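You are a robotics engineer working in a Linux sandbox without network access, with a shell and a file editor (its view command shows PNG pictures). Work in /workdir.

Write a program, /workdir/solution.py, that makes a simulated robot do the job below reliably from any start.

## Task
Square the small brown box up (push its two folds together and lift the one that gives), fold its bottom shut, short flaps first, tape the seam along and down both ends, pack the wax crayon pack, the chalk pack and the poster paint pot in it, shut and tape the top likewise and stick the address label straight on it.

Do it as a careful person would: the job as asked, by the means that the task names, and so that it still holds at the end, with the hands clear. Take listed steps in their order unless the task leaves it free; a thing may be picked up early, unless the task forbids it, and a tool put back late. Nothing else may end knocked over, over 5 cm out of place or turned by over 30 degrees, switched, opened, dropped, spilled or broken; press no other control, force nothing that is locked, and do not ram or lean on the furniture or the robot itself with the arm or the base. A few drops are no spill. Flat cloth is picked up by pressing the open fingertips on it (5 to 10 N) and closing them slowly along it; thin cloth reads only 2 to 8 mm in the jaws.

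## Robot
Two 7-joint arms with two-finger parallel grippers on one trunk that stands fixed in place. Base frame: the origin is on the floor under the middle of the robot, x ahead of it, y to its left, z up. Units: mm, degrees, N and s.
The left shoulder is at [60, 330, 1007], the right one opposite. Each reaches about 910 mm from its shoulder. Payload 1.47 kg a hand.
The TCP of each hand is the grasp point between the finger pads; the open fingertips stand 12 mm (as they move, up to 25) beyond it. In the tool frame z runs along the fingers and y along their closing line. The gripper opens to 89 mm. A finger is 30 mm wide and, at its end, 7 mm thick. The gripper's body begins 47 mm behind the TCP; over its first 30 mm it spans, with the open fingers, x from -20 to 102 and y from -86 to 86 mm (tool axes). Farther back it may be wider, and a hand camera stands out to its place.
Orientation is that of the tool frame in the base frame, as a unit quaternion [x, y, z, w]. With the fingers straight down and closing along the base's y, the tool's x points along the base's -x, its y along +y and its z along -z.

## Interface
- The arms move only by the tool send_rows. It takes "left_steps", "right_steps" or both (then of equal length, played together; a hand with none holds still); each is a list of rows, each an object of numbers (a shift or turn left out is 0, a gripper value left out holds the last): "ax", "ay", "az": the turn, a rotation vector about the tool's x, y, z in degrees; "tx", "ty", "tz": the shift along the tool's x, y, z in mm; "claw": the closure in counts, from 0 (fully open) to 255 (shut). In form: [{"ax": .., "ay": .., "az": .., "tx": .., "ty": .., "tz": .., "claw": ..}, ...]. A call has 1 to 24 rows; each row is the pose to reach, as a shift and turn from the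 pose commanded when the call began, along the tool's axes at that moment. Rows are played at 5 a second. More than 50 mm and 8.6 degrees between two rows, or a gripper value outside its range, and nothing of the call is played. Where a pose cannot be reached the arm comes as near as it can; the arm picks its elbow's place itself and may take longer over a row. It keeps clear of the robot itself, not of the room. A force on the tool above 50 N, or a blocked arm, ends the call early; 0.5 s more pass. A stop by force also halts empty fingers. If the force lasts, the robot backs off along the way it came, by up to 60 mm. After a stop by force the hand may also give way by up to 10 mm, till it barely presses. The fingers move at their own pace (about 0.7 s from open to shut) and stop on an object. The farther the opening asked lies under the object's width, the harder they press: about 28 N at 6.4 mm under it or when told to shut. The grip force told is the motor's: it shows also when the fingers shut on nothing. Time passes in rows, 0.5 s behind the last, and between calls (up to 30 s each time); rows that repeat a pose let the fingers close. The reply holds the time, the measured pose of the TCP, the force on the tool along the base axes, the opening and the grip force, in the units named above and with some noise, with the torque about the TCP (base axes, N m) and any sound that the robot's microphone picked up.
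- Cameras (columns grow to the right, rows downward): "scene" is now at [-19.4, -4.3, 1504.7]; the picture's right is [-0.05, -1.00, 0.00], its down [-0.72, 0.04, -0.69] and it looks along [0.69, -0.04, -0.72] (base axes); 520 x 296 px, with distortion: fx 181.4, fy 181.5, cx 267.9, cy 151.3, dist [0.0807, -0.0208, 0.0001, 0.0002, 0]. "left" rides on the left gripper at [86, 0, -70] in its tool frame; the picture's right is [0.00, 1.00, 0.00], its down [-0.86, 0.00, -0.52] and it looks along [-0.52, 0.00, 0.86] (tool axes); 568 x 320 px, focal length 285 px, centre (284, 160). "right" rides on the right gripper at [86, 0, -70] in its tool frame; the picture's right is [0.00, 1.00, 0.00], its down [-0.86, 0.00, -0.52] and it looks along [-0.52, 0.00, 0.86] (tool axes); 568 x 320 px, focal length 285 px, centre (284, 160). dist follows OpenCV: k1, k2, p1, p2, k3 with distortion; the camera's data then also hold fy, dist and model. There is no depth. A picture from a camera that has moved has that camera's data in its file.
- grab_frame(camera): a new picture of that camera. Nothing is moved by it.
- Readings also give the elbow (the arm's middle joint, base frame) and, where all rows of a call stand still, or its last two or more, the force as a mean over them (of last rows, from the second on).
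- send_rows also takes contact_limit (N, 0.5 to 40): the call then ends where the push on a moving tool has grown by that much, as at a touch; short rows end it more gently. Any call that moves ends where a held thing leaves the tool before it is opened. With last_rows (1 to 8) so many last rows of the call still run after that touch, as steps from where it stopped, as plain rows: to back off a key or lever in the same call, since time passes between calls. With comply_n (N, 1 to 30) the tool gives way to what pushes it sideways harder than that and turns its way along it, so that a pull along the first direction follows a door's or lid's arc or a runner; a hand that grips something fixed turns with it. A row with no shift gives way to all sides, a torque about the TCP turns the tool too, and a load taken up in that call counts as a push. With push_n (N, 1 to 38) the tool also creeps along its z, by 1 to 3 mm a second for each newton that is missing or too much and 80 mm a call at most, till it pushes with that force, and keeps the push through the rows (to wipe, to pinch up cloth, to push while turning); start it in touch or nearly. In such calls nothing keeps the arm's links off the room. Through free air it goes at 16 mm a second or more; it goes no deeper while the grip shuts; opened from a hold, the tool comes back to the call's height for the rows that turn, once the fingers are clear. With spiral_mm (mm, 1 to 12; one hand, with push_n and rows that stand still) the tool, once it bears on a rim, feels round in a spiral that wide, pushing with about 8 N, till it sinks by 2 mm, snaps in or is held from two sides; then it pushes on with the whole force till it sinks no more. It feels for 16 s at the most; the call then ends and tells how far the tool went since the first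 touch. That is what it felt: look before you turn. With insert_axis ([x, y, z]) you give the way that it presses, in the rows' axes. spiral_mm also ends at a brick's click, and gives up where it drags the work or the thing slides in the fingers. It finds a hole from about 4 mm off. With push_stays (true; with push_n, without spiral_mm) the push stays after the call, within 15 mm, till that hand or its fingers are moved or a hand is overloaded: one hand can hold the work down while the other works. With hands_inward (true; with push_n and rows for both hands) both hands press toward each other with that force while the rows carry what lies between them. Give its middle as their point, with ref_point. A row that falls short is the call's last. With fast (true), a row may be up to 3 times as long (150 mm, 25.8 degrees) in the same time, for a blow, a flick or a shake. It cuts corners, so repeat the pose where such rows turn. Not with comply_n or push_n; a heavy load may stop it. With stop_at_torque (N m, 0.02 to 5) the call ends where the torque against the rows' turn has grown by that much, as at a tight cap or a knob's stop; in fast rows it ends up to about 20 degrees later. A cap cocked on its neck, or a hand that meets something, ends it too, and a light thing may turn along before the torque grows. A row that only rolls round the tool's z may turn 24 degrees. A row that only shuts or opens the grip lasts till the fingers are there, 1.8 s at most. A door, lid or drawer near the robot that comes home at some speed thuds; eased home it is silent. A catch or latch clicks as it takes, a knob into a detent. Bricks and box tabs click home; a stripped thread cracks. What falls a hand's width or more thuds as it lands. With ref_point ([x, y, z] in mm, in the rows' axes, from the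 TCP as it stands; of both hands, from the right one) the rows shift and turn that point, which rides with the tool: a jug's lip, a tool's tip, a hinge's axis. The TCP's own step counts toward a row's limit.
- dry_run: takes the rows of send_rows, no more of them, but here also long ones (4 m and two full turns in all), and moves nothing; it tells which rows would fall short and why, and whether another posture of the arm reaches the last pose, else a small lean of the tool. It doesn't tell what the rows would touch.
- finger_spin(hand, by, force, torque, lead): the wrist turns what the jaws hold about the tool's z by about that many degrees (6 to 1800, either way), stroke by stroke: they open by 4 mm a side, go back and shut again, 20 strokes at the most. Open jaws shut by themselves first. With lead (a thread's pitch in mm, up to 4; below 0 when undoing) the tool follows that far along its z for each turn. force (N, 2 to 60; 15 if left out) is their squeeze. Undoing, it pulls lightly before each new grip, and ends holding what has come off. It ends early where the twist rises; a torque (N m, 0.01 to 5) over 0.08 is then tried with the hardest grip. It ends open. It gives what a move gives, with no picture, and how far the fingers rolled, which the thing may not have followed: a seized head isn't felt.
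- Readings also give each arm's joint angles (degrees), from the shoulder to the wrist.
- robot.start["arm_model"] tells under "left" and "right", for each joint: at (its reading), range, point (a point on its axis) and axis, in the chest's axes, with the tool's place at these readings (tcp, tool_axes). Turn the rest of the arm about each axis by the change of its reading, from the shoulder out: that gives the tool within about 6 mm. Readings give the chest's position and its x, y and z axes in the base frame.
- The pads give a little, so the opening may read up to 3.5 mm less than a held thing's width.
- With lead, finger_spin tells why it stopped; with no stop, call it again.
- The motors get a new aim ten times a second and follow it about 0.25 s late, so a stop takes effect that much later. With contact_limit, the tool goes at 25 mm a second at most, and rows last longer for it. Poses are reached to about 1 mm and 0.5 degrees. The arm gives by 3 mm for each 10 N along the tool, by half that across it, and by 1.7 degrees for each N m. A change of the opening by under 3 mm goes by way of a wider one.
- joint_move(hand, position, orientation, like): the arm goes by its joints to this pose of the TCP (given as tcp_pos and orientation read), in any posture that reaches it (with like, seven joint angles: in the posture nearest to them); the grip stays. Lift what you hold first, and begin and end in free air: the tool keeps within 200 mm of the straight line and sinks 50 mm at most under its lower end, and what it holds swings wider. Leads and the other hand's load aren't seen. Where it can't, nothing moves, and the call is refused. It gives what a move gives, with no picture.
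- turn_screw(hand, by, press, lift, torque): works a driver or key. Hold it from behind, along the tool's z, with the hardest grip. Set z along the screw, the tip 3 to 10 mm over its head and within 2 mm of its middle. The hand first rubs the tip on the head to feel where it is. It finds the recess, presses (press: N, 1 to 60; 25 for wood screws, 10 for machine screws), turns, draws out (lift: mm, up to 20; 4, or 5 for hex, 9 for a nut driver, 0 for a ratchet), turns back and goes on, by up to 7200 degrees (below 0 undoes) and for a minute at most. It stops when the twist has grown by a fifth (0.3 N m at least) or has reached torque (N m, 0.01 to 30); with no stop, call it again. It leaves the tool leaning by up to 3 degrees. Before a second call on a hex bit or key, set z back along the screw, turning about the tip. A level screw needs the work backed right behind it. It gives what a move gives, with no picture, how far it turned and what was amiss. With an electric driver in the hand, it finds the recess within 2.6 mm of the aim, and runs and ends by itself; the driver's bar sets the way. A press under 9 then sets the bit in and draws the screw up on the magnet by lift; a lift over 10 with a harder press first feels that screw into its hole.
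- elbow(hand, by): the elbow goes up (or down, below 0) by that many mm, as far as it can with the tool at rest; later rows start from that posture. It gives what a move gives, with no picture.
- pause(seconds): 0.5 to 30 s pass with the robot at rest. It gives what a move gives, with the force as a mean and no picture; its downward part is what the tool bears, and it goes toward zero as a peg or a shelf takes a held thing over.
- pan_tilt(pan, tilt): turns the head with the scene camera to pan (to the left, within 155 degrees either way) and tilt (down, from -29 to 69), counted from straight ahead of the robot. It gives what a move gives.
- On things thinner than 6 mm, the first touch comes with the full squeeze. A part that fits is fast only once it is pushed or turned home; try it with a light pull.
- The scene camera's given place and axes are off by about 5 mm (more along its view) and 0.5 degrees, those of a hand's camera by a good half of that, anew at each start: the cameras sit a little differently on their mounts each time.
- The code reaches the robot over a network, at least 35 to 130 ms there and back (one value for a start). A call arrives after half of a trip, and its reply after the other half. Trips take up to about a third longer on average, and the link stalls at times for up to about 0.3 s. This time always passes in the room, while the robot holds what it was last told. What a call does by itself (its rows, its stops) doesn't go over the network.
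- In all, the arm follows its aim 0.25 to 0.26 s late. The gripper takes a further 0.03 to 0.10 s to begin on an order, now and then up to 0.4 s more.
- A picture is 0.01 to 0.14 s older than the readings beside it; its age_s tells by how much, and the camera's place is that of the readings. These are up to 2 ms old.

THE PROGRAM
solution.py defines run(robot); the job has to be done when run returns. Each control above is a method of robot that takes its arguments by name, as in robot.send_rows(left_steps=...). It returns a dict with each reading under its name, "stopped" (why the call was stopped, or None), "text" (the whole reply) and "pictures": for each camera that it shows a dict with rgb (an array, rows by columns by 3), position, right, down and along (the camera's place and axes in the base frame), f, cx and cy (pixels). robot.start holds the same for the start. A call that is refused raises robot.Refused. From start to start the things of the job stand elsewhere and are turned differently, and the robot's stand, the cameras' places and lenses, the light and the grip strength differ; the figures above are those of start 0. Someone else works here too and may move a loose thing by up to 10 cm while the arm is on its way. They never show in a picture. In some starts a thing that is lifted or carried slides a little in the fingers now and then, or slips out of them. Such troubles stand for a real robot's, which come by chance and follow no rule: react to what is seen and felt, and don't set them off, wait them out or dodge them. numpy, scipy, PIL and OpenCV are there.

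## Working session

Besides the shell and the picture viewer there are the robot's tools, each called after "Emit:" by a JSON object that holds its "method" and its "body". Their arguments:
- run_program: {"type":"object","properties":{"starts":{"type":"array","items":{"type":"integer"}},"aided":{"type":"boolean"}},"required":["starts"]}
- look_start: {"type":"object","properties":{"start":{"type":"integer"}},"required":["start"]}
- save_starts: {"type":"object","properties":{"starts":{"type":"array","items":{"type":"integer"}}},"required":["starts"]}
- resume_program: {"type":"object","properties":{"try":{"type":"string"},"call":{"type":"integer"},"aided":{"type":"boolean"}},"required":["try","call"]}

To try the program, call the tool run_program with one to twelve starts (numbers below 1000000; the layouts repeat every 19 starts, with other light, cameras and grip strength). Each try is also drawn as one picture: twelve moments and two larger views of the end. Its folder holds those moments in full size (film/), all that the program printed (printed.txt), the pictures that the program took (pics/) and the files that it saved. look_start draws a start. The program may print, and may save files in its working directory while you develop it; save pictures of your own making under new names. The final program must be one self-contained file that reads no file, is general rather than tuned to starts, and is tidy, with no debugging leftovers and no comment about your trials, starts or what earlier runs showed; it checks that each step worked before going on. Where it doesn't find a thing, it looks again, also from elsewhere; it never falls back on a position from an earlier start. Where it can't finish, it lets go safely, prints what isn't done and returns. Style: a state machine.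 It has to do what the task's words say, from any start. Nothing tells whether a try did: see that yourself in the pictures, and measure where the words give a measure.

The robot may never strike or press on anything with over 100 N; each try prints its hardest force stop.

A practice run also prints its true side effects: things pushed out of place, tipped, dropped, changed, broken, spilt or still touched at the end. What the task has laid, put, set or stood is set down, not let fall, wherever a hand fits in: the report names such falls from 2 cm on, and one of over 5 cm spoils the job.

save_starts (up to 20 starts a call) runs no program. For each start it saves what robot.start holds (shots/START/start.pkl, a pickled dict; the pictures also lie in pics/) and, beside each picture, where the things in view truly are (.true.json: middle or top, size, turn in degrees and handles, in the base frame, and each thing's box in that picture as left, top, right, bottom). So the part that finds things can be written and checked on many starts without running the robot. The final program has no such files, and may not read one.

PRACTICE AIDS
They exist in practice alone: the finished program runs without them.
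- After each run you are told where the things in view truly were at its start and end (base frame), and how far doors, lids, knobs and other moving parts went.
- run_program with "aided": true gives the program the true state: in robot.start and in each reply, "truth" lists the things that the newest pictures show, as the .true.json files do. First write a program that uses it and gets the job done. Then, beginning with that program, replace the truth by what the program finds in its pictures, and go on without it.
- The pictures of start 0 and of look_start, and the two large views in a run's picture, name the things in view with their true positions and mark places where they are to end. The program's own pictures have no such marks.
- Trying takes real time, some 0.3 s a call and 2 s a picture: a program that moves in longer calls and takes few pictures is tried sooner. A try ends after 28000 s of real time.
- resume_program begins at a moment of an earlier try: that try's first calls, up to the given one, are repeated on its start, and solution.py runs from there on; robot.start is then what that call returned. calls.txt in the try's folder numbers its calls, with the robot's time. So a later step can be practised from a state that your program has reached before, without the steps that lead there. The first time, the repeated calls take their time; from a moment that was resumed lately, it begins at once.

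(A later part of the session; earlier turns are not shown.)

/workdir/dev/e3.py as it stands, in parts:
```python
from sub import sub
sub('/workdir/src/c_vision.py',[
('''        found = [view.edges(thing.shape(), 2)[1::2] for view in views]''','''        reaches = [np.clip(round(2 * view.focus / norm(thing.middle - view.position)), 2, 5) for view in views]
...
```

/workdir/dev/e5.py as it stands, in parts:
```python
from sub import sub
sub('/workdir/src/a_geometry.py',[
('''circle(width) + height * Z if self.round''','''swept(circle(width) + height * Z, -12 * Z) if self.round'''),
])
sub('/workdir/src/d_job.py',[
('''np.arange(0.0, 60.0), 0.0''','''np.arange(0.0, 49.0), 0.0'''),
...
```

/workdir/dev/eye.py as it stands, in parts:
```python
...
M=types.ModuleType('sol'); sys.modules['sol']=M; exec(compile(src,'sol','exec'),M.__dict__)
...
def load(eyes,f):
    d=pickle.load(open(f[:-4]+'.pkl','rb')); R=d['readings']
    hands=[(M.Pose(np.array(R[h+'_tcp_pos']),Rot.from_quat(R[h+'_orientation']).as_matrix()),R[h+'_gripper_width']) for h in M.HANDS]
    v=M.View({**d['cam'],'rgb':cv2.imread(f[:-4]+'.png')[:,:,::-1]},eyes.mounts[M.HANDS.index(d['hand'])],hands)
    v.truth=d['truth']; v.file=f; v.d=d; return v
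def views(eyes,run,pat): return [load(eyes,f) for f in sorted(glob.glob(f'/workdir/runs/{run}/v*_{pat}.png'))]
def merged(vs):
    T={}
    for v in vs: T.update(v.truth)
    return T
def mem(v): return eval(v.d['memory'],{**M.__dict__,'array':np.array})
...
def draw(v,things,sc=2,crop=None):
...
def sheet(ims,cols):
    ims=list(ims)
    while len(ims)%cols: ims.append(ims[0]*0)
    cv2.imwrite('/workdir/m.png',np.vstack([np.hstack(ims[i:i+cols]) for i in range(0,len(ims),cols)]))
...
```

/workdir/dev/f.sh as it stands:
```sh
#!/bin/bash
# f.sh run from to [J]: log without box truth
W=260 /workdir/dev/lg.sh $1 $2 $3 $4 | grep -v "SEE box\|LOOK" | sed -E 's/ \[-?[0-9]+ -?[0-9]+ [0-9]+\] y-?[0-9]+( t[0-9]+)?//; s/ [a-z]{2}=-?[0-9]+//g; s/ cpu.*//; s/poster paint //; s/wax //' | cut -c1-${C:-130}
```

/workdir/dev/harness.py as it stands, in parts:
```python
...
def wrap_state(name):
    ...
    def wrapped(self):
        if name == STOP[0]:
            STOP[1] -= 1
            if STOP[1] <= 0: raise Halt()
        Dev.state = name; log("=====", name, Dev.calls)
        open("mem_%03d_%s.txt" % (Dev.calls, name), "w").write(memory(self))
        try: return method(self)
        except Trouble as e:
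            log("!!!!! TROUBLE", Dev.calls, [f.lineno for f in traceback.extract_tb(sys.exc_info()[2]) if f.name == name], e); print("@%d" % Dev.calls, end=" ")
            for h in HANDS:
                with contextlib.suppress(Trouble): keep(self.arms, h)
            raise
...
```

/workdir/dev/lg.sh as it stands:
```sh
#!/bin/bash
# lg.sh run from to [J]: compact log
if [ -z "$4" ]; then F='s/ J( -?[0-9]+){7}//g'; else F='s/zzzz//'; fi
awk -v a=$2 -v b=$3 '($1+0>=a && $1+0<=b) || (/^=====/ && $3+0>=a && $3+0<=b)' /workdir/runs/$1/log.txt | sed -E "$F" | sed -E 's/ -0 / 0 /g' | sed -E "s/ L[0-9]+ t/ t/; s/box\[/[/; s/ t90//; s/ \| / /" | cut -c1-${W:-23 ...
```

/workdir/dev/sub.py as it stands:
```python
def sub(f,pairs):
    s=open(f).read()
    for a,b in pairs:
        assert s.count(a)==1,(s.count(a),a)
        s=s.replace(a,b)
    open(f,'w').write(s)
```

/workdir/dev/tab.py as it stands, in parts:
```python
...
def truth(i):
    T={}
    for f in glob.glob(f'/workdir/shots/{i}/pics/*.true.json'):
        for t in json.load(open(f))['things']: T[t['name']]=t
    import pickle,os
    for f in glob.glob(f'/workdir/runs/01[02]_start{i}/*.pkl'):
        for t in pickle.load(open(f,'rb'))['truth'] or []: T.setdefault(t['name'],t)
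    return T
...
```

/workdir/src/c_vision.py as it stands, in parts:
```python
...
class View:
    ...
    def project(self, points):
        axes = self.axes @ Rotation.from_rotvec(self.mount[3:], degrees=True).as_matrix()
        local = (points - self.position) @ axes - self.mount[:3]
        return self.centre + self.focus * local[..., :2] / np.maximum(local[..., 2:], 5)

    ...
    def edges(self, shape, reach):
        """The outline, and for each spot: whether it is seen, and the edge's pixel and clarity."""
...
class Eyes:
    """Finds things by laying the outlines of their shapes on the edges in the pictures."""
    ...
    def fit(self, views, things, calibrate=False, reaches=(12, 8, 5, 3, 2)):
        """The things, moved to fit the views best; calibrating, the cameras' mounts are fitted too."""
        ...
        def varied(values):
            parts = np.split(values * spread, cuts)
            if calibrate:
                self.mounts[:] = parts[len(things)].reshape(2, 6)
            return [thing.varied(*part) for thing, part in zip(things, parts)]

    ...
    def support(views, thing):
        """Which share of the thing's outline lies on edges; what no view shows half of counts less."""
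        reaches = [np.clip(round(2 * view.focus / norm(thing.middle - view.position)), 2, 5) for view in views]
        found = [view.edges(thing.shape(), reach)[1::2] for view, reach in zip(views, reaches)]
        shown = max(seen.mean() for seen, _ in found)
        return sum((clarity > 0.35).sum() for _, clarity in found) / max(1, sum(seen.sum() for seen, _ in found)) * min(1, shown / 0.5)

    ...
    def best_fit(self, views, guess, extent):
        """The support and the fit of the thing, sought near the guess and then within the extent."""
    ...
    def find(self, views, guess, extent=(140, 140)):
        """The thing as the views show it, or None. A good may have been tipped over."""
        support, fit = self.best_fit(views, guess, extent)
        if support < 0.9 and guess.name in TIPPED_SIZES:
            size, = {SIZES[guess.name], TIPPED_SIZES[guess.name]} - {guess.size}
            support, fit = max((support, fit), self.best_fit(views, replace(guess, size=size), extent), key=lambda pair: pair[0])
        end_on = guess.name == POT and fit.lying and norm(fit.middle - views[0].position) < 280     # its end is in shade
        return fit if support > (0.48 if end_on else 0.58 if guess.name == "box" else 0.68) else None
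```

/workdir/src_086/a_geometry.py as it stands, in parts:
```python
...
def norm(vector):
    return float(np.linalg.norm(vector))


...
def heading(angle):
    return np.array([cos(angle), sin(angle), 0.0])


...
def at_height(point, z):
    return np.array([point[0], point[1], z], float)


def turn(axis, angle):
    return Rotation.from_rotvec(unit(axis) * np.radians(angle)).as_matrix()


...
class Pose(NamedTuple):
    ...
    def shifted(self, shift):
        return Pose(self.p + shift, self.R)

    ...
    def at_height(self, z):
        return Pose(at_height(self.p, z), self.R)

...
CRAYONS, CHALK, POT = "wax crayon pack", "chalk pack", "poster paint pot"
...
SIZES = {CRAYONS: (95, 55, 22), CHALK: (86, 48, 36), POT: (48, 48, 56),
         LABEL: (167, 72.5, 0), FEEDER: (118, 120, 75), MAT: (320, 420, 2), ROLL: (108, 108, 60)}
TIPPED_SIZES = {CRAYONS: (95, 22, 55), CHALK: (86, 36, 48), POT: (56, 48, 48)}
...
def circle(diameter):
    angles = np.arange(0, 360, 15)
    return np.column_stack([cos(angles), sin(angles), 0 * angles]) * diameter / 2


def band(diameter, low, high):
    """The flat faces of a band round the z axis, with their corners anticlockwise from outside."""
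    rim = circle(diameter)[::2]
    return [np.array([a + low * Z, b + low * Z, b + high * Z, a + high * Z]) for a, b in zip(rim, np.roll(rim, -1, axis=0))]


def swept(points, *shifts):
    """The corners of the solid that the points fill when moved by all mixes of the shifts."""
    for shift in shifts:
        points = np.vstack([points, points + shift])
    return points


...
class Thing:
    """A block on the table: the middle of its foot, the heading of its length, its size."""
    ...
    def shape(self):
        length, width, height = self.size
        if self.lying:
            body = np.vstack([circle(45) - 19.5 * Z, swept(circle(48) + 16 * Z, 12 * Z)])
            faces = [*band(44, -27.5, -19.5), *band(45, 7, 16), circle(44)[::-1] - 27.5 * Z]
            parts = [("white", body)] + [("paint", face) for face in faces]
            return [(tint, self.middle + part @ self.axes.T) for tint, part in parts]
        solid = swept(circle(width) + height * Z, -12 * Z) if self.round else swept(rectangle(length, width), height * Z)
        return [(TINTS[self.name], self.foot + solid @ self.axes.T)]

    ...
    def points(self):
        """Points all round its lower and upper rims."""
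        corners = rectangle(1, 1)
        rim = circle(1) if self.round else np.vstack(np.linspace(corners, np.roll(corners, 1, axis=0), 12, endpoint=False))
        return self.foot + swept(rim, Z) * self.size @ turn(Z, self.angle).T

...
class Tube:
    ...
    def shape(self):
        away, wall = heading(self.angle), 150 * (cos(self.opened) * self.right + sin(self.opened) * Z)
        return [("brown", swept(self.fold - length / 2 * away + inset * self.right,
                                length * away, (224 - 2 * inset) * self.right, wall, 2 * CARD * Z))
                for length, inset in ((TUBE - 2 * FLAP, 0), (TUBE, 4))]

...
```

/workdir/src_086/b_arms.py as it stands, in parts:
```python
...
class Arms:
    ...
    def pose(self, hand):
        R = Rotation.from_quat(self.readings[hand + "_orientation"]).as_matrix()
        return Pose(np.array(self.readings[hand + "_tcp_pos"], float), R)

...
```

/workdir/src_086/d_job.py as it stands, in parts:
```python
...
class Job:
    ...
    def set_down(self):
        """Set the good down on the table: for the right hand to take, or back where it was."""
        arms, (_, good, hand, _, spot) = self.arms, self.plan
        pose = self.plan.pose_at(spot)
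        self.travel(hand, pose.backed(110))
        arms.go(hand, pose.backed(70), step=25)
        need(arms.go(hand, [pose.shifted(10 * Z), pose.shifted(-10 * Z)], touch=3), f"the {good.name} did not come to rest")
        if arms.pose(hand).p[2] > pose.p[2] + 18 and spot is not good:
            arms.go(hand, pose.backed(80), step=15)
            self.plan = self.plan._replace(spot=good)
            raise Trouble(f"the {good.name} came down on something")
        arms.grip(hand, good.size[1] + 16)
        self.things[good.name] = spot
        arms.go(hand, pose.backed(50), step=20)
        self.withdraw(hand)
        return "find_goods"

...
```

Emit:
{"method": "run_program", "body": {"starts": [323,195,316,319,310], "aided": true}}

```text
start 323: the program ran to its end; ended at 400 s after 221 calls; force stops 0; side effects: none; picture: runs/088_start323/film.png
truly, at the start (base frame, mm): small brown box middle [693.0, -188.0, 734.0], turned -94.0 degrees; wax crayon pack middle [578.0, 16.0, 741.0], turned -89.0 degrees; small brown box inside top [649.0, -185.0, 810.0], turned -94.0 degrees; chalk pack middle [627.0, 155.0, 748.0], turned 70.0 degrees; poster paint pot middle [742.0, 216.0, 758.0], turned -159.0 degrees; address label middle [848.0, 35.0, 805.0], turned -92.0 degrees; small brown box front bottom flap middle [605.0, -181.0, 734.0], turned to 0.0 degrees (shut 90.0, open 0.0); small brown box left bottom flap middle [611.0, -147.0, 740.0], turned to 0.0 degrees (shut 90.0, open 0.0); small brown box back bottom flap middle [593.0, -331.0, 743.0], turned to 0.0 degrees (shut 90.0, open 0.0); small brown box left wall middle [696.0, -153.0, 740.0], turned to 2.0 degrees (shut 90.0, open 0.0); small brown box back wall middle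 [682.0, -338.0, 743.0], turned to 178.0 degrees (shut 90.0, open 0.0)
truly, at the end (base frame, mm): wax crayon pack middle [578.0, 16.0, 741.0], turned -89.0 degrees; small brown box inside top [649.0, -185.0, 810.0], turned -94.0 degrees; chalk pack middle [627.0, 155.0, 748.0], turned 70.0 degrees; poster paint pot middle [556.0, 120.0, 758.0], turned 20.0 degrees; address label middle [848.0, 35.0, 805.0], turned -92.0 degrees; small brown box back bottom flap middle [593.0, -331.0, 743.0], turned to 0.0 degrees (shut 90.0, open 0.0); small brown box back wall middle [682.0, -338.0, 743.0], turned to 178.0 degrees (shut 90.0, open 0.0); red tape gun middle [708.0, -544.0, 759.0], turned 6.0 degrees; small yellow t-shirt middle [731.0, 560.0, 737.0]
truly, parts that move: small brown box front bottom flap turns from 90 (shut) to 0 (open) degrees: 0 at the start, 0 to 0 on the way, 0 at the end; small brown box left bottom flap turns from 90 (shut) to 0 (open) degrees: 0 at the start, 0 to 0 on the way, 0 at the end; small brown box back bottom flap turns from 90 (shut) to 0 (open) degrees: 0 at the start, 0 to 0 on the way, 0 at the end; small brown box left wall turns from 90 (shut) to 0 (open) degrees: 2 at the start, 2 to 2 on the way, 2 at the end; small brown box back wall turns from 90 (shut) to 0 (open) degrees: 178 at the start, 178 to 178 on the way, 178 at the end; small brown box back top flap turns from 90 (shut) to 0 (open) degrees: 0 at the start, 0 to 0 on the way, 0 at the end; small brown box front top flap turns from 90 (shut) to 0 (open) degrees: 0 at the start, 0 to 0 on the way, 0 at the end; small brown box left top flap turns from 90 (shut) to 0 (open) degrees: 0 at the start, 0 to 0 on the way, 0 at the end
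@187 set_down: the poster paint pot did not come to rest
@192 set_down: the poster paint pot did not come to rest
@197 set_down: the poster paint pot did not come to rest
@202 set_down: the poster paint pot did not come to rest
@207 set_down: the poster paint pot did not come to rest
Not done: square the box up; shut and tape the bottom; pack the wax crayon pack; pack the chalk pack; pack the poster paint pot; shut and tape the top; stick the label on
END None 221

start 195: the program ran to its end; ended at 583 s after 337 calls; force stops 0; side effects: none; picture: runs/088_start195/film.png
truly, at the start (base frame, mm): wax crayon pack middle [602.0, 27.0, 741.0], turned 25.0 degrees; small brown box inside top [676.0, -171.0, 810.0], turned -122.0 degrees; chalk pack middle [625.0, 203.0, 748.0], turned -165.0 degrees; poster paint pot middle [777.0, 191.0, 758.0], turned -68.0 degrees; address label middle [797.0, 54.0, 805.0], turned -80.0 degrees; small brown box back bottom flap middle [559.0, -275.0, 743.0], turned to 0.0 degrees (shut 90.0, open 0.0); small brown box right bottom flap middle [544.0, -307.0, 736.0], turned to -0.0 degrees (shut 90.0, open 0.0); small brown box back wall middle [635.0, -322.0, 743.0], turned to 178.0 degrees (shut 90.0, open 0.0); small brown box front bottom flap middle [638.0, -148.0, 734.0], turned to 0.0 degrees (shut 90.0, open 0.0); small brown box left bottom flap middle [660.0, -120.0, 740.0], turned to 0.0 degrees (shut 90.0, open 0.0)
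truly, at the end (base frame, mm): small brown box middle [714.0, -195.0, 734.0], turned -122.0 degrees; wax crayon pack middle [602.0, 27.0, 741.0], turned 25.0 degrees; small brown box inside top [676.0, -171.0, 810.0], turned -122.0 degrees; chalk pack middle [625.0, 203.0, 748.0], turned -165.0 degrees; poster paint pot middle [555.0, 141.0, 758.0], turned 104.0 degrees; address label middle [797.0, 54.0, 805.0], turned -80.0 degrees; label feeder middle [798.0, 54.0, 767.0], turned -80.0 degrees; small brown box back wall middle [635.0, -322.0, 743.0], turned to 178.0 degrees (shut 90.0, open 0.0); small brown box back top flap middle [710.0, -369.0, 743.0], turned to 0.0 degrees (shut 90.0, open 0.0); small brown box back bottom flap middle [559.0, -275.0, 743.0], turned to 0.0 degrees (shut 90.0, open 0.0); red tape gun middle [753.0, -559.0, 759.0], turned 21.0 degrees
truly, parts that move: small brown box back bottom flap turns from 90 (shut) to 0 (open) degrees: 0 at the start, 0 to 0 on the way, 0 at the end; small brown box right bottom flap turns from 90 (shut) to 0 (open) degrees: -0 at the start, -0 to -0 on the way, -0 at the end; small brown box back wall turns from 90 (shut) to 0 (open) degrees: 178 at the start, 178 to 178 on the way, 178 at the end; small brown box front bottom flap turns from 90 (shut) to 0 (open) degrees: 0 at the start, 0 to 0 on the way, 0 at the end; small brown box left bottom flap turns from 90 (shut) to 0 (open) degrees: 0 at the start, 0 to 0 on the way, 0 at the end; small brown box back top flap turns from 90 (shut) to 0 (open) degrees: 0 at the start, 0 to 0 on the way, 0 at the end; small brown box left wall turns from 90 (shut) to 0 (open) degrees: 2 at the start, 2 to 2 on the way, 2 at the end; small brown box front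 top flap turns from 90 (shut) to 0 (open) degrees: 0 at the start, 0 to 0 on the way, 0 at the end
@73 set_down: the poster paint pot did not come to rest
@154 fetch: the poster paint pot is no longer where it was
END None 337

start 316: the program ran to its end; ended at 431 s after 239 calls; force stops 0; side effects: none; picture: runs/088_start316/film.png
truly, at the start (base frame, mm): small brown box middle [660.0, -141.0, 734.0], turned -93.0 degrees; wax crayon pack middle [598.0, 72.0, 741.0], turned -107.0 degrees; small brown box inside top [616.0, -139.0, 810.0], turned -93.0 degrees; chalk pack middle [630.0, 157.0, 748.0], turned -91.0 degrees; poster paint pot middle [747.0, 219.0, 758.0], turned 57.0 degrees; address label middle [774.0, 92.0, 805.0], turned -84.0 degrees; small brown box back bottom flap middle [564.0, -286.0, 743.0], turned to 0.0 degrees (shut 90.0, open 0.0); small brown box back wall middle [652.0, -291.0, 743.0], turned to 178.0 degrees (shut 90.0, open 0.0); small brown box front bottom flap middle [571.0, -137.0, 734.0], turned to 0.0 degrees (shut 90.0, open 0.0); small brown box left bottom flap middle [577.0, -102.0, 740.0], turned to 0.0 degrees (shut 90.0, open 0.0); small brown box back top flap middle [741.0, -296.0, 743.0], turned to 0.0 degrees (shut 90.0, open 0.0); small brown box left wall middle [662.0, -106.0, 740.0], turned to 2.0 degrees (shut 90.0, open 0.0); small brown box front top flap middle [749.0, -146.0, 734.0], turned to 0.0 degrees (shut 90.0, open 0.0); small brown box left top flap middle [747.0, -111.0, 740.0], turned to 0.0 degrees (shut 90.0, open 0.0); red tape gun middle [706.0, -477.0, 759.0], turned 11.0 degrees
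truly, at the end (base frame, mm): small brown box middle [660.0, -141.0, 734.0], turned -93.0 degrees; wax crayon pack middle [598.0, 72.0, 741.0], turned -107.0 degrees; small brown box inside top [616.0, -139.0, 810.0], turned -93.0 degrees; chalk pack middle [630.0, 157.0, 748.0], turned -91.0 degrees; poster paint pot middle [908.0, 306.0, 753.0], turned 93.0 degrees; address label middle [774.0, 92.0, 805.0], turned -84.0 degrees; label feeder middle [775.0, 93.0, 767.0], turned -84.0 degrees; red tape gun middle [706.0, -477.0, 759.0], turned 11.0 degrees; small brown box back wall middle [652.0, -291.0, 743.0], turned to 178.0 degrees (shut 90.0, open 0.0); small brown box back bottom flap middle [564.0, -286.0, 743.0], turned to 0.0 degrees (shut 90.0, open 0.0); small brown box back top flap middle [741.0, -296.0, 743.0], turned to 0.0 degrees (shut 90.0, open 0.0); small brown box left wall middle [662.0, -106.0, 740.0], turned to 2.0 degrees (shut 90.0, open 0.0); small brown box left bottom flap middle [577.0, -102.0, 740.0], turned to 0.0 degrees (shut 90.0, open 0.0)
truly, parts that move: small brown box back bottom flap turns from 90 (shut) to 0 (open) degrees: 0 at the start, 0 to 0 on the way, 0 at the end; small brown box back wall turns from 90 (shut) to 0 (open) degrees: 178 at the start, 178 to 178 on the way, 178 at the end; small brown box front bottom flap turns from 90 (shut) to 0 (open) degrees: 0 at the start, 0 to 0 on the way, 0 at the end; small brown box left bottom flap turns from 90 (shut) to 0 (open) degrees: 0 at the start, 0 to 0 on the way, 0 at the end; small brown box back top flap turns from 90 (shut) to 0 (open) degrees: 0 at the start, 0 to 0 on the way, 0 at the end; small brown box left wall turns from 90 (shut) to 0 (open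) degrees: 2 at the start, 2 to 2 on the way, 2 at the end; small brown box front top flap turns from 90 (shut) to 0 (open) degrees: 0 at the start, 0 to 0 on the way, 0 at the end; small brown box left top flap turns from 90 (shut) to 0 (open) degrees: 0 at the start, 0 to 0 on the way, 0 at the end
END None 239

start 319: the program ran to its end; ended at 580 s after 322 calls; force stops 0; side effects: none; picture: runs/088_start319/film.png
truly, at the start (base frame, mm): small brown box middle [661.0, -113.0, 734.0], turned -86.0 degrees; wax crayon pack middle [584.0, 279.0, 741.0], turned -85.0 degrees; small brown box inside top [616.0, -116.0, 810.0], turned -86.0 degrees; chalk pack middle [609.0, 133.0, 748.0], turned 157.0 degrees; poster paint pot middle [708.0, 299.0, 758.0], turned -108.0 degrees; address label middle [796.0, 143.0, 805.0], turned -79.0 degrees; small brown box left bottom flap middle [574.0, -83.0, 740.0], turned to 0.0 degrees (shut 90.0, open 0.0); small brown box front bottom flap middle [572.0, -119.0, 734.0], turned to 0.0 degrees (shut 90.0, open 0.0); small brown box back bottom flap middle [582.0, -268.0, 743.0], turned to 0.0 degrees (shut 90.0, open 0.0); small brown box left wall middle [659.0, -78.0, 740.0], turned to 2.0 degrees (shut 90.0, open 0.0); small brown box back wall middle [670.0, -263.0, 743.0], turned to 178.0 degrees (shut 90.0, open 0.0); small brown box left top flap middle [743.0, -73.0, 740.0], turned to 0.0 degrees (shut 90.0, open 0.0); small brown box front top flap middle [750.0, -107.0, 734.0], turned to 0.0 degrees (shut 90.0, open 0.0); small brown box back top flap middle [759.0, -257.0, 743.0], turned to 0.0 degrees (shut 90.0, open 0.0)
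truly, at the end (base frame, mm): small brown box middle [661.0, -113.0, 734.0], turned -86.0 degrees; wax crayon pack middle [584.0, 279.0, 741.0], turned -85.0 degrees; small brown box inside top [616.0, -116.0, 810.0], turned -86.0 degrees; chalk pack middle [609.0, 133.0, 748.0], turned 157.0 degrees; poster paint pot middle [556.0, 41.0, 760.0], turned 63.0 degrees; address label middle [796.0, 143.0, 805.0], turned -79.0 degrees; label feeder middle [797.0, 143.0, 767.0], turned -79.0 degrees; red tape gun middle [739.0, -446.0, 759.0], turned 14.0 degrees; small brown box right bottom flap middle [588.0, -303.0, 736.0], turned to -0.0 degrees (shut 90.0, open 0.0); small brown box back bottom flap middle [582.0, -268.0, 743.0], turned to 0.0 degrees (shut 90.0, open 0.0); small brown box back wall middle [670.0, -263.0, 743.0], turned to 178.0 degrees (shut 90.0, open 0.0); small brown box left wall middle [659.0, -78.0, 740.0], turned to 2.0 degrees (shut 90.0, open 0.0); small brown box back top flap middle [759.0, -257.0, 743.0], turned to 0.0 degrees (shut 90.0, open 0.0); small brown box left top flap middle [743.0, -73.0, 740.0], turned to 0.0 degrees (shut 90.0, open 0.0); small brown box left bottom flap middle [574.0, -83.0, 740.0], turned to 0.0 degrees (shut 90.0, open 0.0)
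truly, parts that move: small brown box left bottom flap turns from 90 (shut) to 0 (open) degrees: 0 at the start, 0 to 0 on the way, 0 at the end; small brown box front bottom flap turns from 90 (shut) to 0 (open) degrees: 0 at the start, 0 to 0 on the way, 0 at the end; small brown box back bottom flap turns from 90 (shut) to 0 (open) degrees: 0 at the start, 0 to 0 on the way, 0 at the end; small brown box left wall turns from 90 (shut) to 0 (open) degrees: 2 at the start, 2 to 2 on the way, 2 at the end; small brown box back wall turns from 90 (shut) to 0 (open) degrees: 178 at the start, 178 to 178 on the way, 178 at the end; small brown box left top flap turns from 90 (shut) to 0 (open) degrees: 0 at the start, 0 to 0 on the way, 0 at the end; small brown box front top flap turns from 90 (shut) to 0 (open) degrees: 0 at the start, 0 to 0 on the way, 0 at the end; small brown box back top flap turns from 90 (shut) to 0 (open) degrees: 0 at the start, 0 to 0 on the way, 0 at the end
@132 set_down: the poster paint pot did not come to rest
END None 322

start 310: the program ran to its end; ended at 464 s after 264 calls; force stops 0; side effects: none; picture: runs/088_start310/film.png
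truly, at the start (base frame, mm): small brown box middle [650.0, -237.0, 734.0], turned -88.0 degrees; wax crayon pack middle [640.0, 20.0, 741.0], turned -79.0 degrees; small brown box inside top [605.0, -238.0, 810.0], turned -88.0 degrees; chalk pack middle [605.0, 132.0, 748.0], turned -140.0 degrees; poster paint pot middle [592.0, 230.0, 758.0], turned -124.0 degrees; address label middle [803.0, 42.0, 805.0], turned -78.0 degrees; small brown box left bottom flap middle [564.0, -205.0, 740.0], turned to 0.0 degrees (shut 90.0, open 0.0); small brown box front bottom flap middle [561.0, -240.0, 734.0], turned to 0.0 degrees (shut 90.0, open 0.0); small brown box back bottom flap middle [566.0, -390.0, 743.0], turned to 0.0 degrees (shut 90.0, open 0.0); small brown box left wall middle [649.0, -202.0, 740.0], turned to 2.0 degrees (shut 90.0, open 0.0); small brown box back wall middle [655.0, -387.0, 743.0], turned to 178.0 degrees (shut 90.0, open 0.0)
truly, at the end (base frame, mm): small brown box middle [650.0, -237.0, 734.0], turned -88.0 degrees; wax crayon pack middle [683.0, 69.0, 741.0], turned -77.0 degrees; small brown box inside top [605.0, -238.0, 810.0], turned -88.0 degrees; chalk pack middle [605.0, 132.0, 748.0], turned -140.0 degrees; poster paint pot middle [556.0, 81.0, 758.0], turned 37.0 degrees; address label middle [803.0, 42.0, 805.0], turned -78.0 degrees; label feeder middle [804.0, 43.0, 767.0], turned -78.0 degrees; small brown box back wall middle [655.0, -387.0, 743.0], turned to 178.0 degrees (shut 90.0, open 0.0); small brown box back bottom flap middle [566.0, -390.0, 743.0], turned to 0.0 degrees (shut 90.0, open 0.0); small brown box back top flap middle [744.0, -384.0, 743.0], turned to 0.0 degrees (shut 90.0, open 0.0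); small brown box front bottom flap middle [561.0, -240.0, 734.0], turned to 0.0 degrees (shut 90.0, open 0.0); small brown box left wall middle [649.0, -202.0, 740.0], turned to 2.0 degrees (shut 90.0, open 0.0); red tape gun middle [769.0, -567.0, 759.0], turned 12.0 degrees; small brown box left bottom flap middle [564.0, -205.0, 740.0], turned to 0.0 degrees (shut 90.0, open 0.0); small brown box front top flap middle [739.0, -234.0, 734.0], turned to 0.0 degrees (shut 90.0, open 0.0); small brown box left top flap middle [734.0, -199.0, 740.0], turned to 0.0 degrees (shut 90.0, open 0.0)
truly, parts that move: small brown box left bottom flap turns from 90 (shut) to 0 (open) degrees: 0 at the start, 0 to 0 on the way, 0 at the end; small brown box front bottom flap turns from 90 (shut) to 0 (open) degrees: 0 at the start, 0 to 0 on the way, 0 at the end; small brown box back bottom flap turns from 90 (shut) to 0 (open) degrees: 0 at the start, 0 to 0 on the way, 0 at the end; small brown box left wall turns from 90 (shut) to 0 (open) degrees: 2 at the start, 2 to 2 on the way, 2 at the end; small brown box back wall turns from 90 (shut) to 0 (open) degrees: 178 at the start, 178 to 178 on the way, 178 at the end; small brown box back top flap turns from 90 (shut) to 0 (open) degrees: 0 at the start, 0 to 0 on the way, 0 at the end; small brown box front top flap turns from 90 (shut) to 0 (open) degrees: 0 at the start, 0 to 0 on the way, 0 at the end; small brown box left top flap turns from 90 (shut) to 0 (open) degrees: 0 at the start, 0 to 0 on the way, 0 at the end
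END None 264
```

```bash
cd /workdir && for s in 323 195 316 319 310; do echo "-- $s"; grep -E "^EXP|!!!!|===== plan_anew" runs/088_start$s/log.txt | sed 's/EXP //; s/poster paint //; s/!!!!! TROUBLE//' | tr '\n' ';'; echo; done; dev/f.sh 088_start323 174 194 | cut -c1-150; dev/f.sh 088_start195 70 80 | cut -c1-150;  dev/f.sh 088_start319 130 138 | cut -c1-150
```

```text
-- 323
pot UP 743 218 tilt 0;tip to 604 264 a161;pot lying a161 604 266 tilt 88;plan fetch left z-0.50 right;pot UP 553 99 tilt 0;tip to 692 264 a108;pot lying a108 693 265 tilt 88;plan fetch left z-0.50 right;pot UP 555 99 tilt 0;tip to 726 226 a82;pot lying a83 721 228 tilt 88;plan fetch left z-0.87 right; 187 [1690] the pot did not come to rest; 192 [1690] the pot did not come to rest; 197 [1690] the pot did not come to rest; 202 [1690] the pot did not come to rest; 207 [1690] the pot did not come to rest;
-- 195
pot UP 777 193 tilt 0;tip to 737 197 a93;pot lying a93 739 197 tilt 88;plan fetch left z-0.87 right; 73 [1690] the pot did not come to rest;pot UP 556 143 tilt 0;tip to 787 199 a125;pot lying a126 786 202 tilt 88;plan fetch left z-0.50 right;pot UP 554 142 tilt 0;tip to 783 231 a150; 154 [1675] the pot is no longer where it was;pot UP 557 230 tilt 0;tip to 696 248 a89;pot lying a91 690 248 tilt 88;plan fetch left z-1.00 lie;pot lying a-151 555 143 tilt 88;plan fetch right z-1.00 lie;pot lying a-149 556 146 tilt 88;tip to 730 162 a141;pot lying a141 731 161 tilt 88;plan fetch left z-0.97 lie;pot lying a180 556 141 tilt 88;plan fetch left z-0.50 right;pot UP 553 141 tilt 0;
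-- 316
pot UP 748 220 tilt 0;tip to 765 223 a164;pot lying a166 767 221 tilt 88;plan drag left z-0.97 lie;pot lying a167 799 234 tilt 88;plan drag left z-0.87 lie;pot lying a167 835 233 tilt 88;plan drag left z-0.87 lie;pot UP 859 240 tilt 88;tip to 586 265 a28;===== plan_anew 127;pot UP 895 238 tilt 88;tip to 608 266 a60;===== plan_anew 156;pot UP 897 258 tilt 88;tip to 598 235 a-86;===== plan_anew 185;pot UP 900 280 tilt 88;tip to 719 206 a95;===== plan_anew 214;pot UP 903 299 tilt 88;
-- 319
pot UP 709 299 tilt 0;tip to 775 269 a100;pot lying a100 773 267 tilt 88;plan fetch left z-0.87 right;pot UP 557 37 tilt 0;tip to 750 250 a103;pot lying a103 750 251 tilt 88;plan fetch left z-0.87 right; 132 [1690] the pot did not come to rest;pot UP 558 40 tilt 0;tip to 721 246 a115;pot lying a114 720 246 tilt 88;plan fetch left z-0.87 right;pot UP 557 38 tilt 0;tip to 767 258 a161;pot lying a162 769 267 tilt 88;plan fetch left z-0.50 right;pot UP 554 38 tilt 0;tip to 724 241 a102;pot lying a103 726 240 tilt 88;plan fetch left z-0.87 right;pot UP 556 39 tilt 0;
-- 310
pot UP 591 231 tilt 0;tip to 771 228 a138;pot lying a139 774 228 tilt 88;plan fetch left z-0.50 right;pot UP 554 -23 tilt 0;tip to 674 269 a145;pot lying a146 675 269 tilt 88;plan fetch left z-0.50 right;pot UP 554 -22 tilt 0;tip to 779 258 a-137;pot UP 781 247 tilt 88;tip to 700 194 a-106;===== plan_anew 176;pot UP 556 -21 tilt 0;tip to 618 244 a95;pot lying a95 618 244 tilt 88;plan fetch left z-0.87 right;pot UP 556 81 tilt 0;
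174 t311 |l 590 422 1059 F 0 1 0 w89
175 DRY every row is in reach
===== fetch 175
176 t320 |l 729 288 860 F -1 0 0 w89
177 SEE pot sup 0.63 721 223 754 a81.0  err -1.3 -4.1 0.0 BIG
177 SEE pot sup 0.25 725 247 758 a82.0  err 2.9 20.2 0.0 BIG
178 t322 |l 728 259 811 F 0 0 0 w68
179 SEE pot sup 0.59 720 218 754 a81.0  err -2.1 -8.7 0.0 BIG
179 SEE pot sup 0.58 727 201 758 a93.7  err 5.4 -26.0 0.0 BIG
180 t323 |l 725 247 802 F 0 0 0 w68
181 t326 |l 719 224 762 F 0 -1 0 w68
182 t327 |l 720 224 763 F 0 0 2 w46
183 t330 |l 730 280 858 F -1 0 -1 w46
===== set_down 183
184 t335 |l 466 66 865 F 0 0 -2 w46
185 t336 |l 465 67 821 F 1 0 -0 w46
186 t337 |l 494 84 801 F 0 0 -1 w46
187 t341 |l 549 118 756 F 0 0 0 w46
===== mind_goods 189
===== set_down 189
190 t345 |l 468 66 819 F 0 0 -2 w46 
191 t346 |l 494 84 799 F 0 -0 -1 w46 
192 t350 |l 546 116 755 F 1 0 -1 w46 
===== mind_goods 194
===== set_down 194
70 t132 |l 738 251 858 F 0 -0 0 w46
===== set_down 70
71 t138 |l 503 49 819 F 0 -1 0 w46
72 t139 |l 521 81 800 F 0 -1 0 w46
73 t143 |l 548 130 756 F 0 0 1 w46
===== mind_goods 75
===== set_down 75
76 t146 |l 504 50 820 F 0 0 -0 w46 
77 t147 |l 521 79 800 F 0 -1 -1 w46 
78 t152 |l 552 132 756 F 0 1 0 w46  TOUCH
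79 t153 |l 552 132 757 F 1 0 -0 w64 
80 t154 |l 527 94 790 F 0 0 -0 w64 
130 t237 |l 453 38 821 F 0 -0 -1 w46
131 t238 |l 485 40 800 F 0 -1 -1 w46
132 t242 |l 548 40 757 F -1 0 1 w46
===== mind_goods 134
===== set_down 134
135 t247 |l 452 41 820 F 0 0 -1 w46
136 t248 |l 486 39 798 F 0 -1 -1 w46
137 t253 |l 548 41 757 F 0 0 -0 w46 TOUCH
138 t254 |l 548 41 757 F 0 0 0 w64
```

```bash
cd /workdir && cat > dev/p10.py <<'EOF'
# both pot models near the true place, in all views that show the pot outside the box
import sys,random; sys.path.insert(0,'dev')
from eye import *
sets=[]
for run in sorted(glob.glob('runs/08[89]_*'))+sorted(glob.glob('runs/09*')):
    fs=sorted(glob.glob(run+'/v*_find_goods_l.png')); sets+=[('over',fs[i:i+2]) for i in range(0,len(fs)-1,2)]
    sets+=[('close',[f]) for f in sorted(glob.glob(run+'/v*_fetch_?.png')+glob.glob(run+'/v*_drag_?.png'))]
res={}; ims=[]
for kind,fs in sets:
    e=M.Eyes(); vs=[load(e,f) for f in fs]; m=mem(vs[0]); e.mounts[:]=m['mounts']; t=merged(vs).get(M.POT); p=m['job']['plan']
    if not t or t['centre'][2]>762 or kind=='close' and (p.good.name!=M.POT or p.hand!=vs[0].d['hand'] or np.linalg.norm(p.good.middle-t['centre'])>45): continue
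    c=np.array(t['centre']); lying=t['tilt']>45
    if not lying and random.random()<.6: continue
    sl,fl=e.best_fit(vs,M.Thing(M.POT,M.at_height(c,730),0,M.TIPPED_SIZES[M.POT]),(30,30))
    su,fu=e.best_fit(vs,M.Thing(M.POT,M.at_height(c,730),0,M.SIZES[M.POT]),(30,30))
    d=(fl.middle-c)@M.turn(Z,fl.angle)
    res.setdefault((kind,lying),[]).append((sl,su,d[0],d[1]))
    if lying: ims.append((min(sl-su,.6-np.abs(d).max()/12),draw(vs[-1],[fl],3,True),fs[0][5:],sl,su,d[:2]))
for k,r in res.items():
    r=np.array(r); print(k,len(r),'lying sup',np.percentile(r[:,0]*100,[0,10,50,100]),'upright',np.percentile(r[:,1]*100,[0,10,50,90,100]),*(['along',np.percentile(r[:,2],[0,10,50,90,100]),'across',np.percentile(r[:,3],[0,100])] if k[1] else []))
ims.sort(key=lambda p:p[0])
for i in ims[:8]: print(i[2],'%.2f %.2f'%i[3:5],i[5])
sheet([cv2.resize(i[1][50:350,134:434],None,fx=.9,fy=.9) for i in ims[:8]],4)
EOF
time dev/py dev/p10.py
```

```text
('over', False) 10 lying sup [14.  14.4 19.8 26.7] upright [ 95.1  96.9 100.  100.  100. ]
('over', True) 27 lying sup [70.7 73.1 86.8 95.6] upright [51.2 54.2 62.8 79.4 85. ] along [-3.1 -2.4 -0.9  1.1 13.4] across [-1.8  1.3]
('close', False) 14 lying sup [18.7 21.2 23.7 34.4] upright [ 70.2  78.2  94.9 100.  100. ]
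('close', True) 50 lying sup [50.8 63.  77.9 96.6] upright [25.5 31.9 41.5 52.2 65.1] along [-11.4  -8.6  -1.3   1.1   1.9] across [-0.6  1.7]
088_start310/v059_find_goods_l.png 0.83 0.56 [13.4  1.3]
088_start319/v124_fetch_l.png 0.67 0.47 [-11.4  -0.5]
088_start195/v119_find_goods_l.png 0.80 0.51 [11.2 -0.3]
088_start319/v186_fetch_l.png 0.69 0.25 [-11.   -0.4]
088_start319/v067_fetch_l.png 0.69 0.33 [-10.7  -0.2]
088_start319/v300_fetch_l.png 0.66 0.40 [-9.8 -0.6]
088_start323/v179_fetch_l.png 0.51 0.65 [-8.9  1. ]
088_start316/v150_find_goods_l.png 0.71 0.84 [-3.1 -0.5]
real	1m13.105s
user	1m12.113s
sys	0m0.236s
```

View /workdir/m.png

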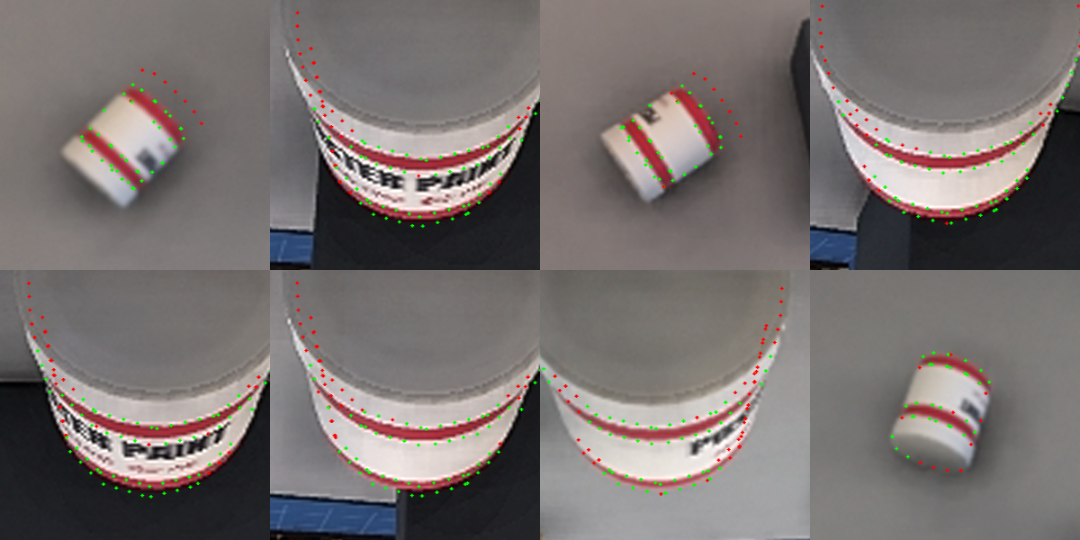

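```bash
cd /workdir && sed -n 227,231p src/a_geometry.py && grep -n "band(" src/*.py | cut -c1-80 && dev/py - <<'EOF'
import sys; sys.path.insert(0,'dev')
from sub import sub
s=open('src/a_geometry.py').read()
i=s.index('def band('); j=s.index('def swept(')
print(repr(s[i:j]))
EOF
```

```text
def band(diameter, low, high):
    """The flat faces of a band round the z axis, with their corners anticlockwise from outside."""
    rim = circle(diameter)[::2]
    return [np.array([a + low * Z, b + low * Z, b + high * Z, a + high * Z]) for a, b in zip(rim, np.roll(rim, -1, axis=0))]

src/a_geometry.py:227:def band(diameter, low, high):
src/a_geometry.py:267:            faces = [*band(44, -27.5, -19.5), *band(45, 7,
'def band(diameter, low, high):\n    """The flat faces of a band round the z axis, with their corners anticlockwise from outside."""\n    rim = circle(diameter)[::2]\n    return [np.array([a + low * Z, b + low * Z, b + high * Z, a + high * Z]) for a, b in zip(rim, np.roll(rim, -1, axis=0))]\n\n\n'
```

```bash
cd /workdir && dev/py - <<'EOF'
import sys; sys.path.insert(0,'dev')
from sub import sub
s=open('src/a_geometry.py').read()
i=s.index('def band('); j=s.index('def swept(')
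sub('src/a_geometry.py',[(s[i:j],'''def band(lower, upper):
    """The flat faces between two circles round the z axis, with their corners anticlockwise from outside."""
    return [np.array([lower[i - 2], lower[i], upper[i], upper[i - 2]]) for i in range(0, len(lower), 2)]


'''),
('''            body = np.vstack([circle(45) - 19.5 * Z, swept(circle(48) + 16 * Z, 12 * Z)])
            faces = [*band(44, -27.5, -19.5), *band(45, 7, 16), circle(44)[::-1] - 27.5 * Z]
            parts = [("white", body)] + [("paint", face) for face in faces]
''','''            bottom, lower, upper, lid, top = (circle(diameter) + z * Z for diameter, z in POT_RINGS)
            faces = [*band(bottom, lower), *band(upper, lid), bottom[::-1]]
            parts = [("white", np.vstack([lower, lid, top]))] + [("paint", face) for face in faces]
''')])
EOF
grep -n "^TIPPED_SIZES\|^TINTS\|^SIZES" -A1 src/a_geometry.py | cut -c1-200
sed -i '/^TIPPED_SIZES/a POT_RINGS = ((42, -27.5), (45, -19.5), (45, 7), (48, 16), (48, 28))   # diameter and height from its middle' src/a_geometry.py
cat > dev/p11.py <<'EOF'
import sys,random; sys.path.insert(0,'dev')
from eye import *
from scipy.optimize import least_squares
data=[]
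for f in sorted(glob.glob('runs/088_*/v*_fetch_?.png')+glob.glob('runs/088_*/v*_drag_?.png')+glob.glob('runs/088_*/v*_find_goods_l.png')):
    e=M.Eyes(); v=load(e,f); m=mem(v); e.mounts[:]=m['mounts']; t=v.truth.get(M.POT)
    if not t or t['centre'][2]>756 or t['tilt']<45: continue
    c=np.array(t['centre'])
    if not data: print(t)
    fits=[e.fit([v],[M.Thing(M.POT,M.at_height(c,730),t['yaw']+a,M.TIPPED_SIZES[M.POT])],reaches=(8,5,3))[0] for a in (90,-90)]
    s,g=max(((e.support([v],g),g) for g in fits),key=lambda p:p[0])
    if s>.5: data.append((v,M.replace(g,foot=M.at_height(c,730))))
print(len(data)); x0=np.array(M.POT_RINGS,float).ravel(); x=x0.copy()
for reach in (8,6,4,3):
    M.POT_RINGS=x.reshape(5,2); found=[v.edges(g.shape(),reach) for v,g in data]
    def mis(x):
        M.POT_RINGS=x.reshape(5,2)
        return np.concatenate([((v.project(o.points(g.shape()))-px)*o.outward).sum(1)*(cl>.25)*cl for (v,g),(o,_,px,cl) in zip(data,found)]+[.3*(x-x0)])
    x=least_squares(mis,x,loss='cauchy',f_scale=reach/3,max_nfev=8).x; print(x)
EOF
dev/py dev/p11.py
```

```text
212:SIZES = {CRAYONS: (95, 55, 22), CHALK: (86, 48, 36), POT: (48, 48, 56),
213-         LABEL: (167, 72.5, 0), FEEDER: (118, 120, 75), MAT: (320, 420, 2), ROLL: (108, 108, 60)}
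214:TIPPED_SIZES = {CRAYONS: (95, 22, 55), CHALK: (86, 36, 48), POT: (56, 48, 48)}
215:TINTS = {CRAYONS: "yellow", CHALK: "teal", POT: "white", LABEL: "white", MAT: "blue"}
216-
{'name': 'poster paint pot', 'centre': [740.0, 197.0, 754.0], 'size': [48.0, 48.0, 56.0], 'yaw': 24.0, 'tilt': 88, 'foot_top_z': [727.0, 780.0]}
98
[ 46.6 -26.4  47.4 -20.   49.8   8.   50.6  14.9  47.6  28.3]
[ 47.3 -26.1  47.9 -20.   49.8   7.9  51.1  14.9  47.5  28.4]
[ 47.2 -26.1  47.9 -20.   49.8   7.9  51.2  14.9  47.9  28.4]
[ 46.8 -26.2  47.9 -20.   49.9   8.   51.2  14.9  48.2  28.4]
```

```bash
cd /workdir && dev/py - <<'EOF'
import sys; sys.path.insert(0,'dev')
from sub import sub
sub('src/a_geometry.py',[("POT_RINGS = ((42, -27.5), (45, -19.5), (45, 7), (48, 16), (48, 28))   # diameter and height from its middle",
"POT_RINGS = ((46.5, -26), (48, -20), (49.5, 8), (51, 15), (48, 28))     # diameter, and height over its middle")])
sub('src/c_vision.py',[('''        end_on = guess.name == POT and fit.lying and norm(fit.middle - views[0].position) < 280     # its end is in shade
        return fit if support > (0.48 if end_on else 0.58 if guess.name == "box" else 0.68) else None
''','''        if guess.name == POT and (support > 0.68 or norm(fit.middle - views[0].position) < 280):
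            if (fit.lying or support < 0.9) and (lying := self.lying_pot(views, fit)):
                return lying
        return fit if support > (0.58 if guess.name == "box" else 0.68) else None

    def lying_pot(self, views, guess):
        """The pot on its side near this guess, or None. Its bands of paint tell, as its ends may be in shade."""
        support, fit = self.best_fit(views, replace(guess, size=TIPPED_SIZES[POT]), (40, 40))
        flipped, = self.fit(views, [fit.varied(*-12 * heading(fit.angle)[:2], 180)])
        support, fit = max((support, fit), (self.support(views, flipped), flipped), key=lambda pair: pair[0])
        return fit if support > 0.45 else None
''')])
sub('src/d_job.py',[("[pose.shifted(10 * Z), pose.shifted(-10 * Z)], touch=3)","[pose.shifted(10 * Z), pose.shifted(-22 * Z)], touch=3)")])
s=open('dev/p10.py').read()
i=s.index("    sl,fl=e.best_fit"); 
open('dev/p10.py','w').write(s[:i]+'''    for size in (M.SIZES[M.POT],M.TIPPED_SIZES[M.POT]):
        g=e.find(vs,M.Thing(M.POT,M.at_height(c+[random.uniform(-9,9),random.uniform(-9,9),0],730),random.uniform(0,360),size),(30,30) if kind=='close' else (100,100))
        ok=g is not None and g.lying==lying
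        d=(g.middle-c)@M.turn(Z,g.angle) if ok else np.zeros(3); s=e.support(vs,g) if ok else 0
        res.setdefault((kind,lying),[]).append((ok,s,d[0],d[1]))
        if not ok or np.abs(d[:2]).max()>5: print(fs[0][5:],lying,ok,'%.2f'%s,d[:2])
for k,r in res.items():
    r=np.array(r); print(k,len(r),'ok',r[:,0].sum(),'sup',np.percentile(r[:,1]*100,[0,10,50,100]),'along',np.percentile(r[:,2],[0,10,50,90,100]),'across',np.percentile(r[:,3],[0,100]))
''')
EOF
time dev/py dev/p10.py
```

```text
088_start310/v242_fetch_l.png True False 0.00 [0. 0.]
088_start316/v079_find_goods_l.png True False 0.00 [0. 0.]
088_start319/v157_fetch_l.png False True 0.72 [-2.6 -8.6]
088_start319/v157_fetch_l.png False True 0.70 [3.9 8.2]
('over', True) 54 ok 53.0 sup [ 0.  75.9 87.8 91.8] along [-2.1 -1.4 -0.9  0.8  1.2] across [-1.6  2.1]
('close', True) 100 ok 99.0 sup [ 0.  70.2 83.3 93.9] along [-4.  -2.6 -0.4  0.9  1.4] across [-0.4  1.5]
('close', False) 26 ok 26.0 sup [ 70.2  71.3  92.  100. ] along [-2.6 -1.2  0.3  2.   3.9] across [-8.6  8.2]
('over', False) 18 ok 18.0 sup [ 95.1  96.8 100.  100. ] along [-1.8 -1.8 -1.3  0.9  1.7] across [-1.4  1.8]
real	3m23.158s
user	3m19.912s
sys	0m0.280s
```

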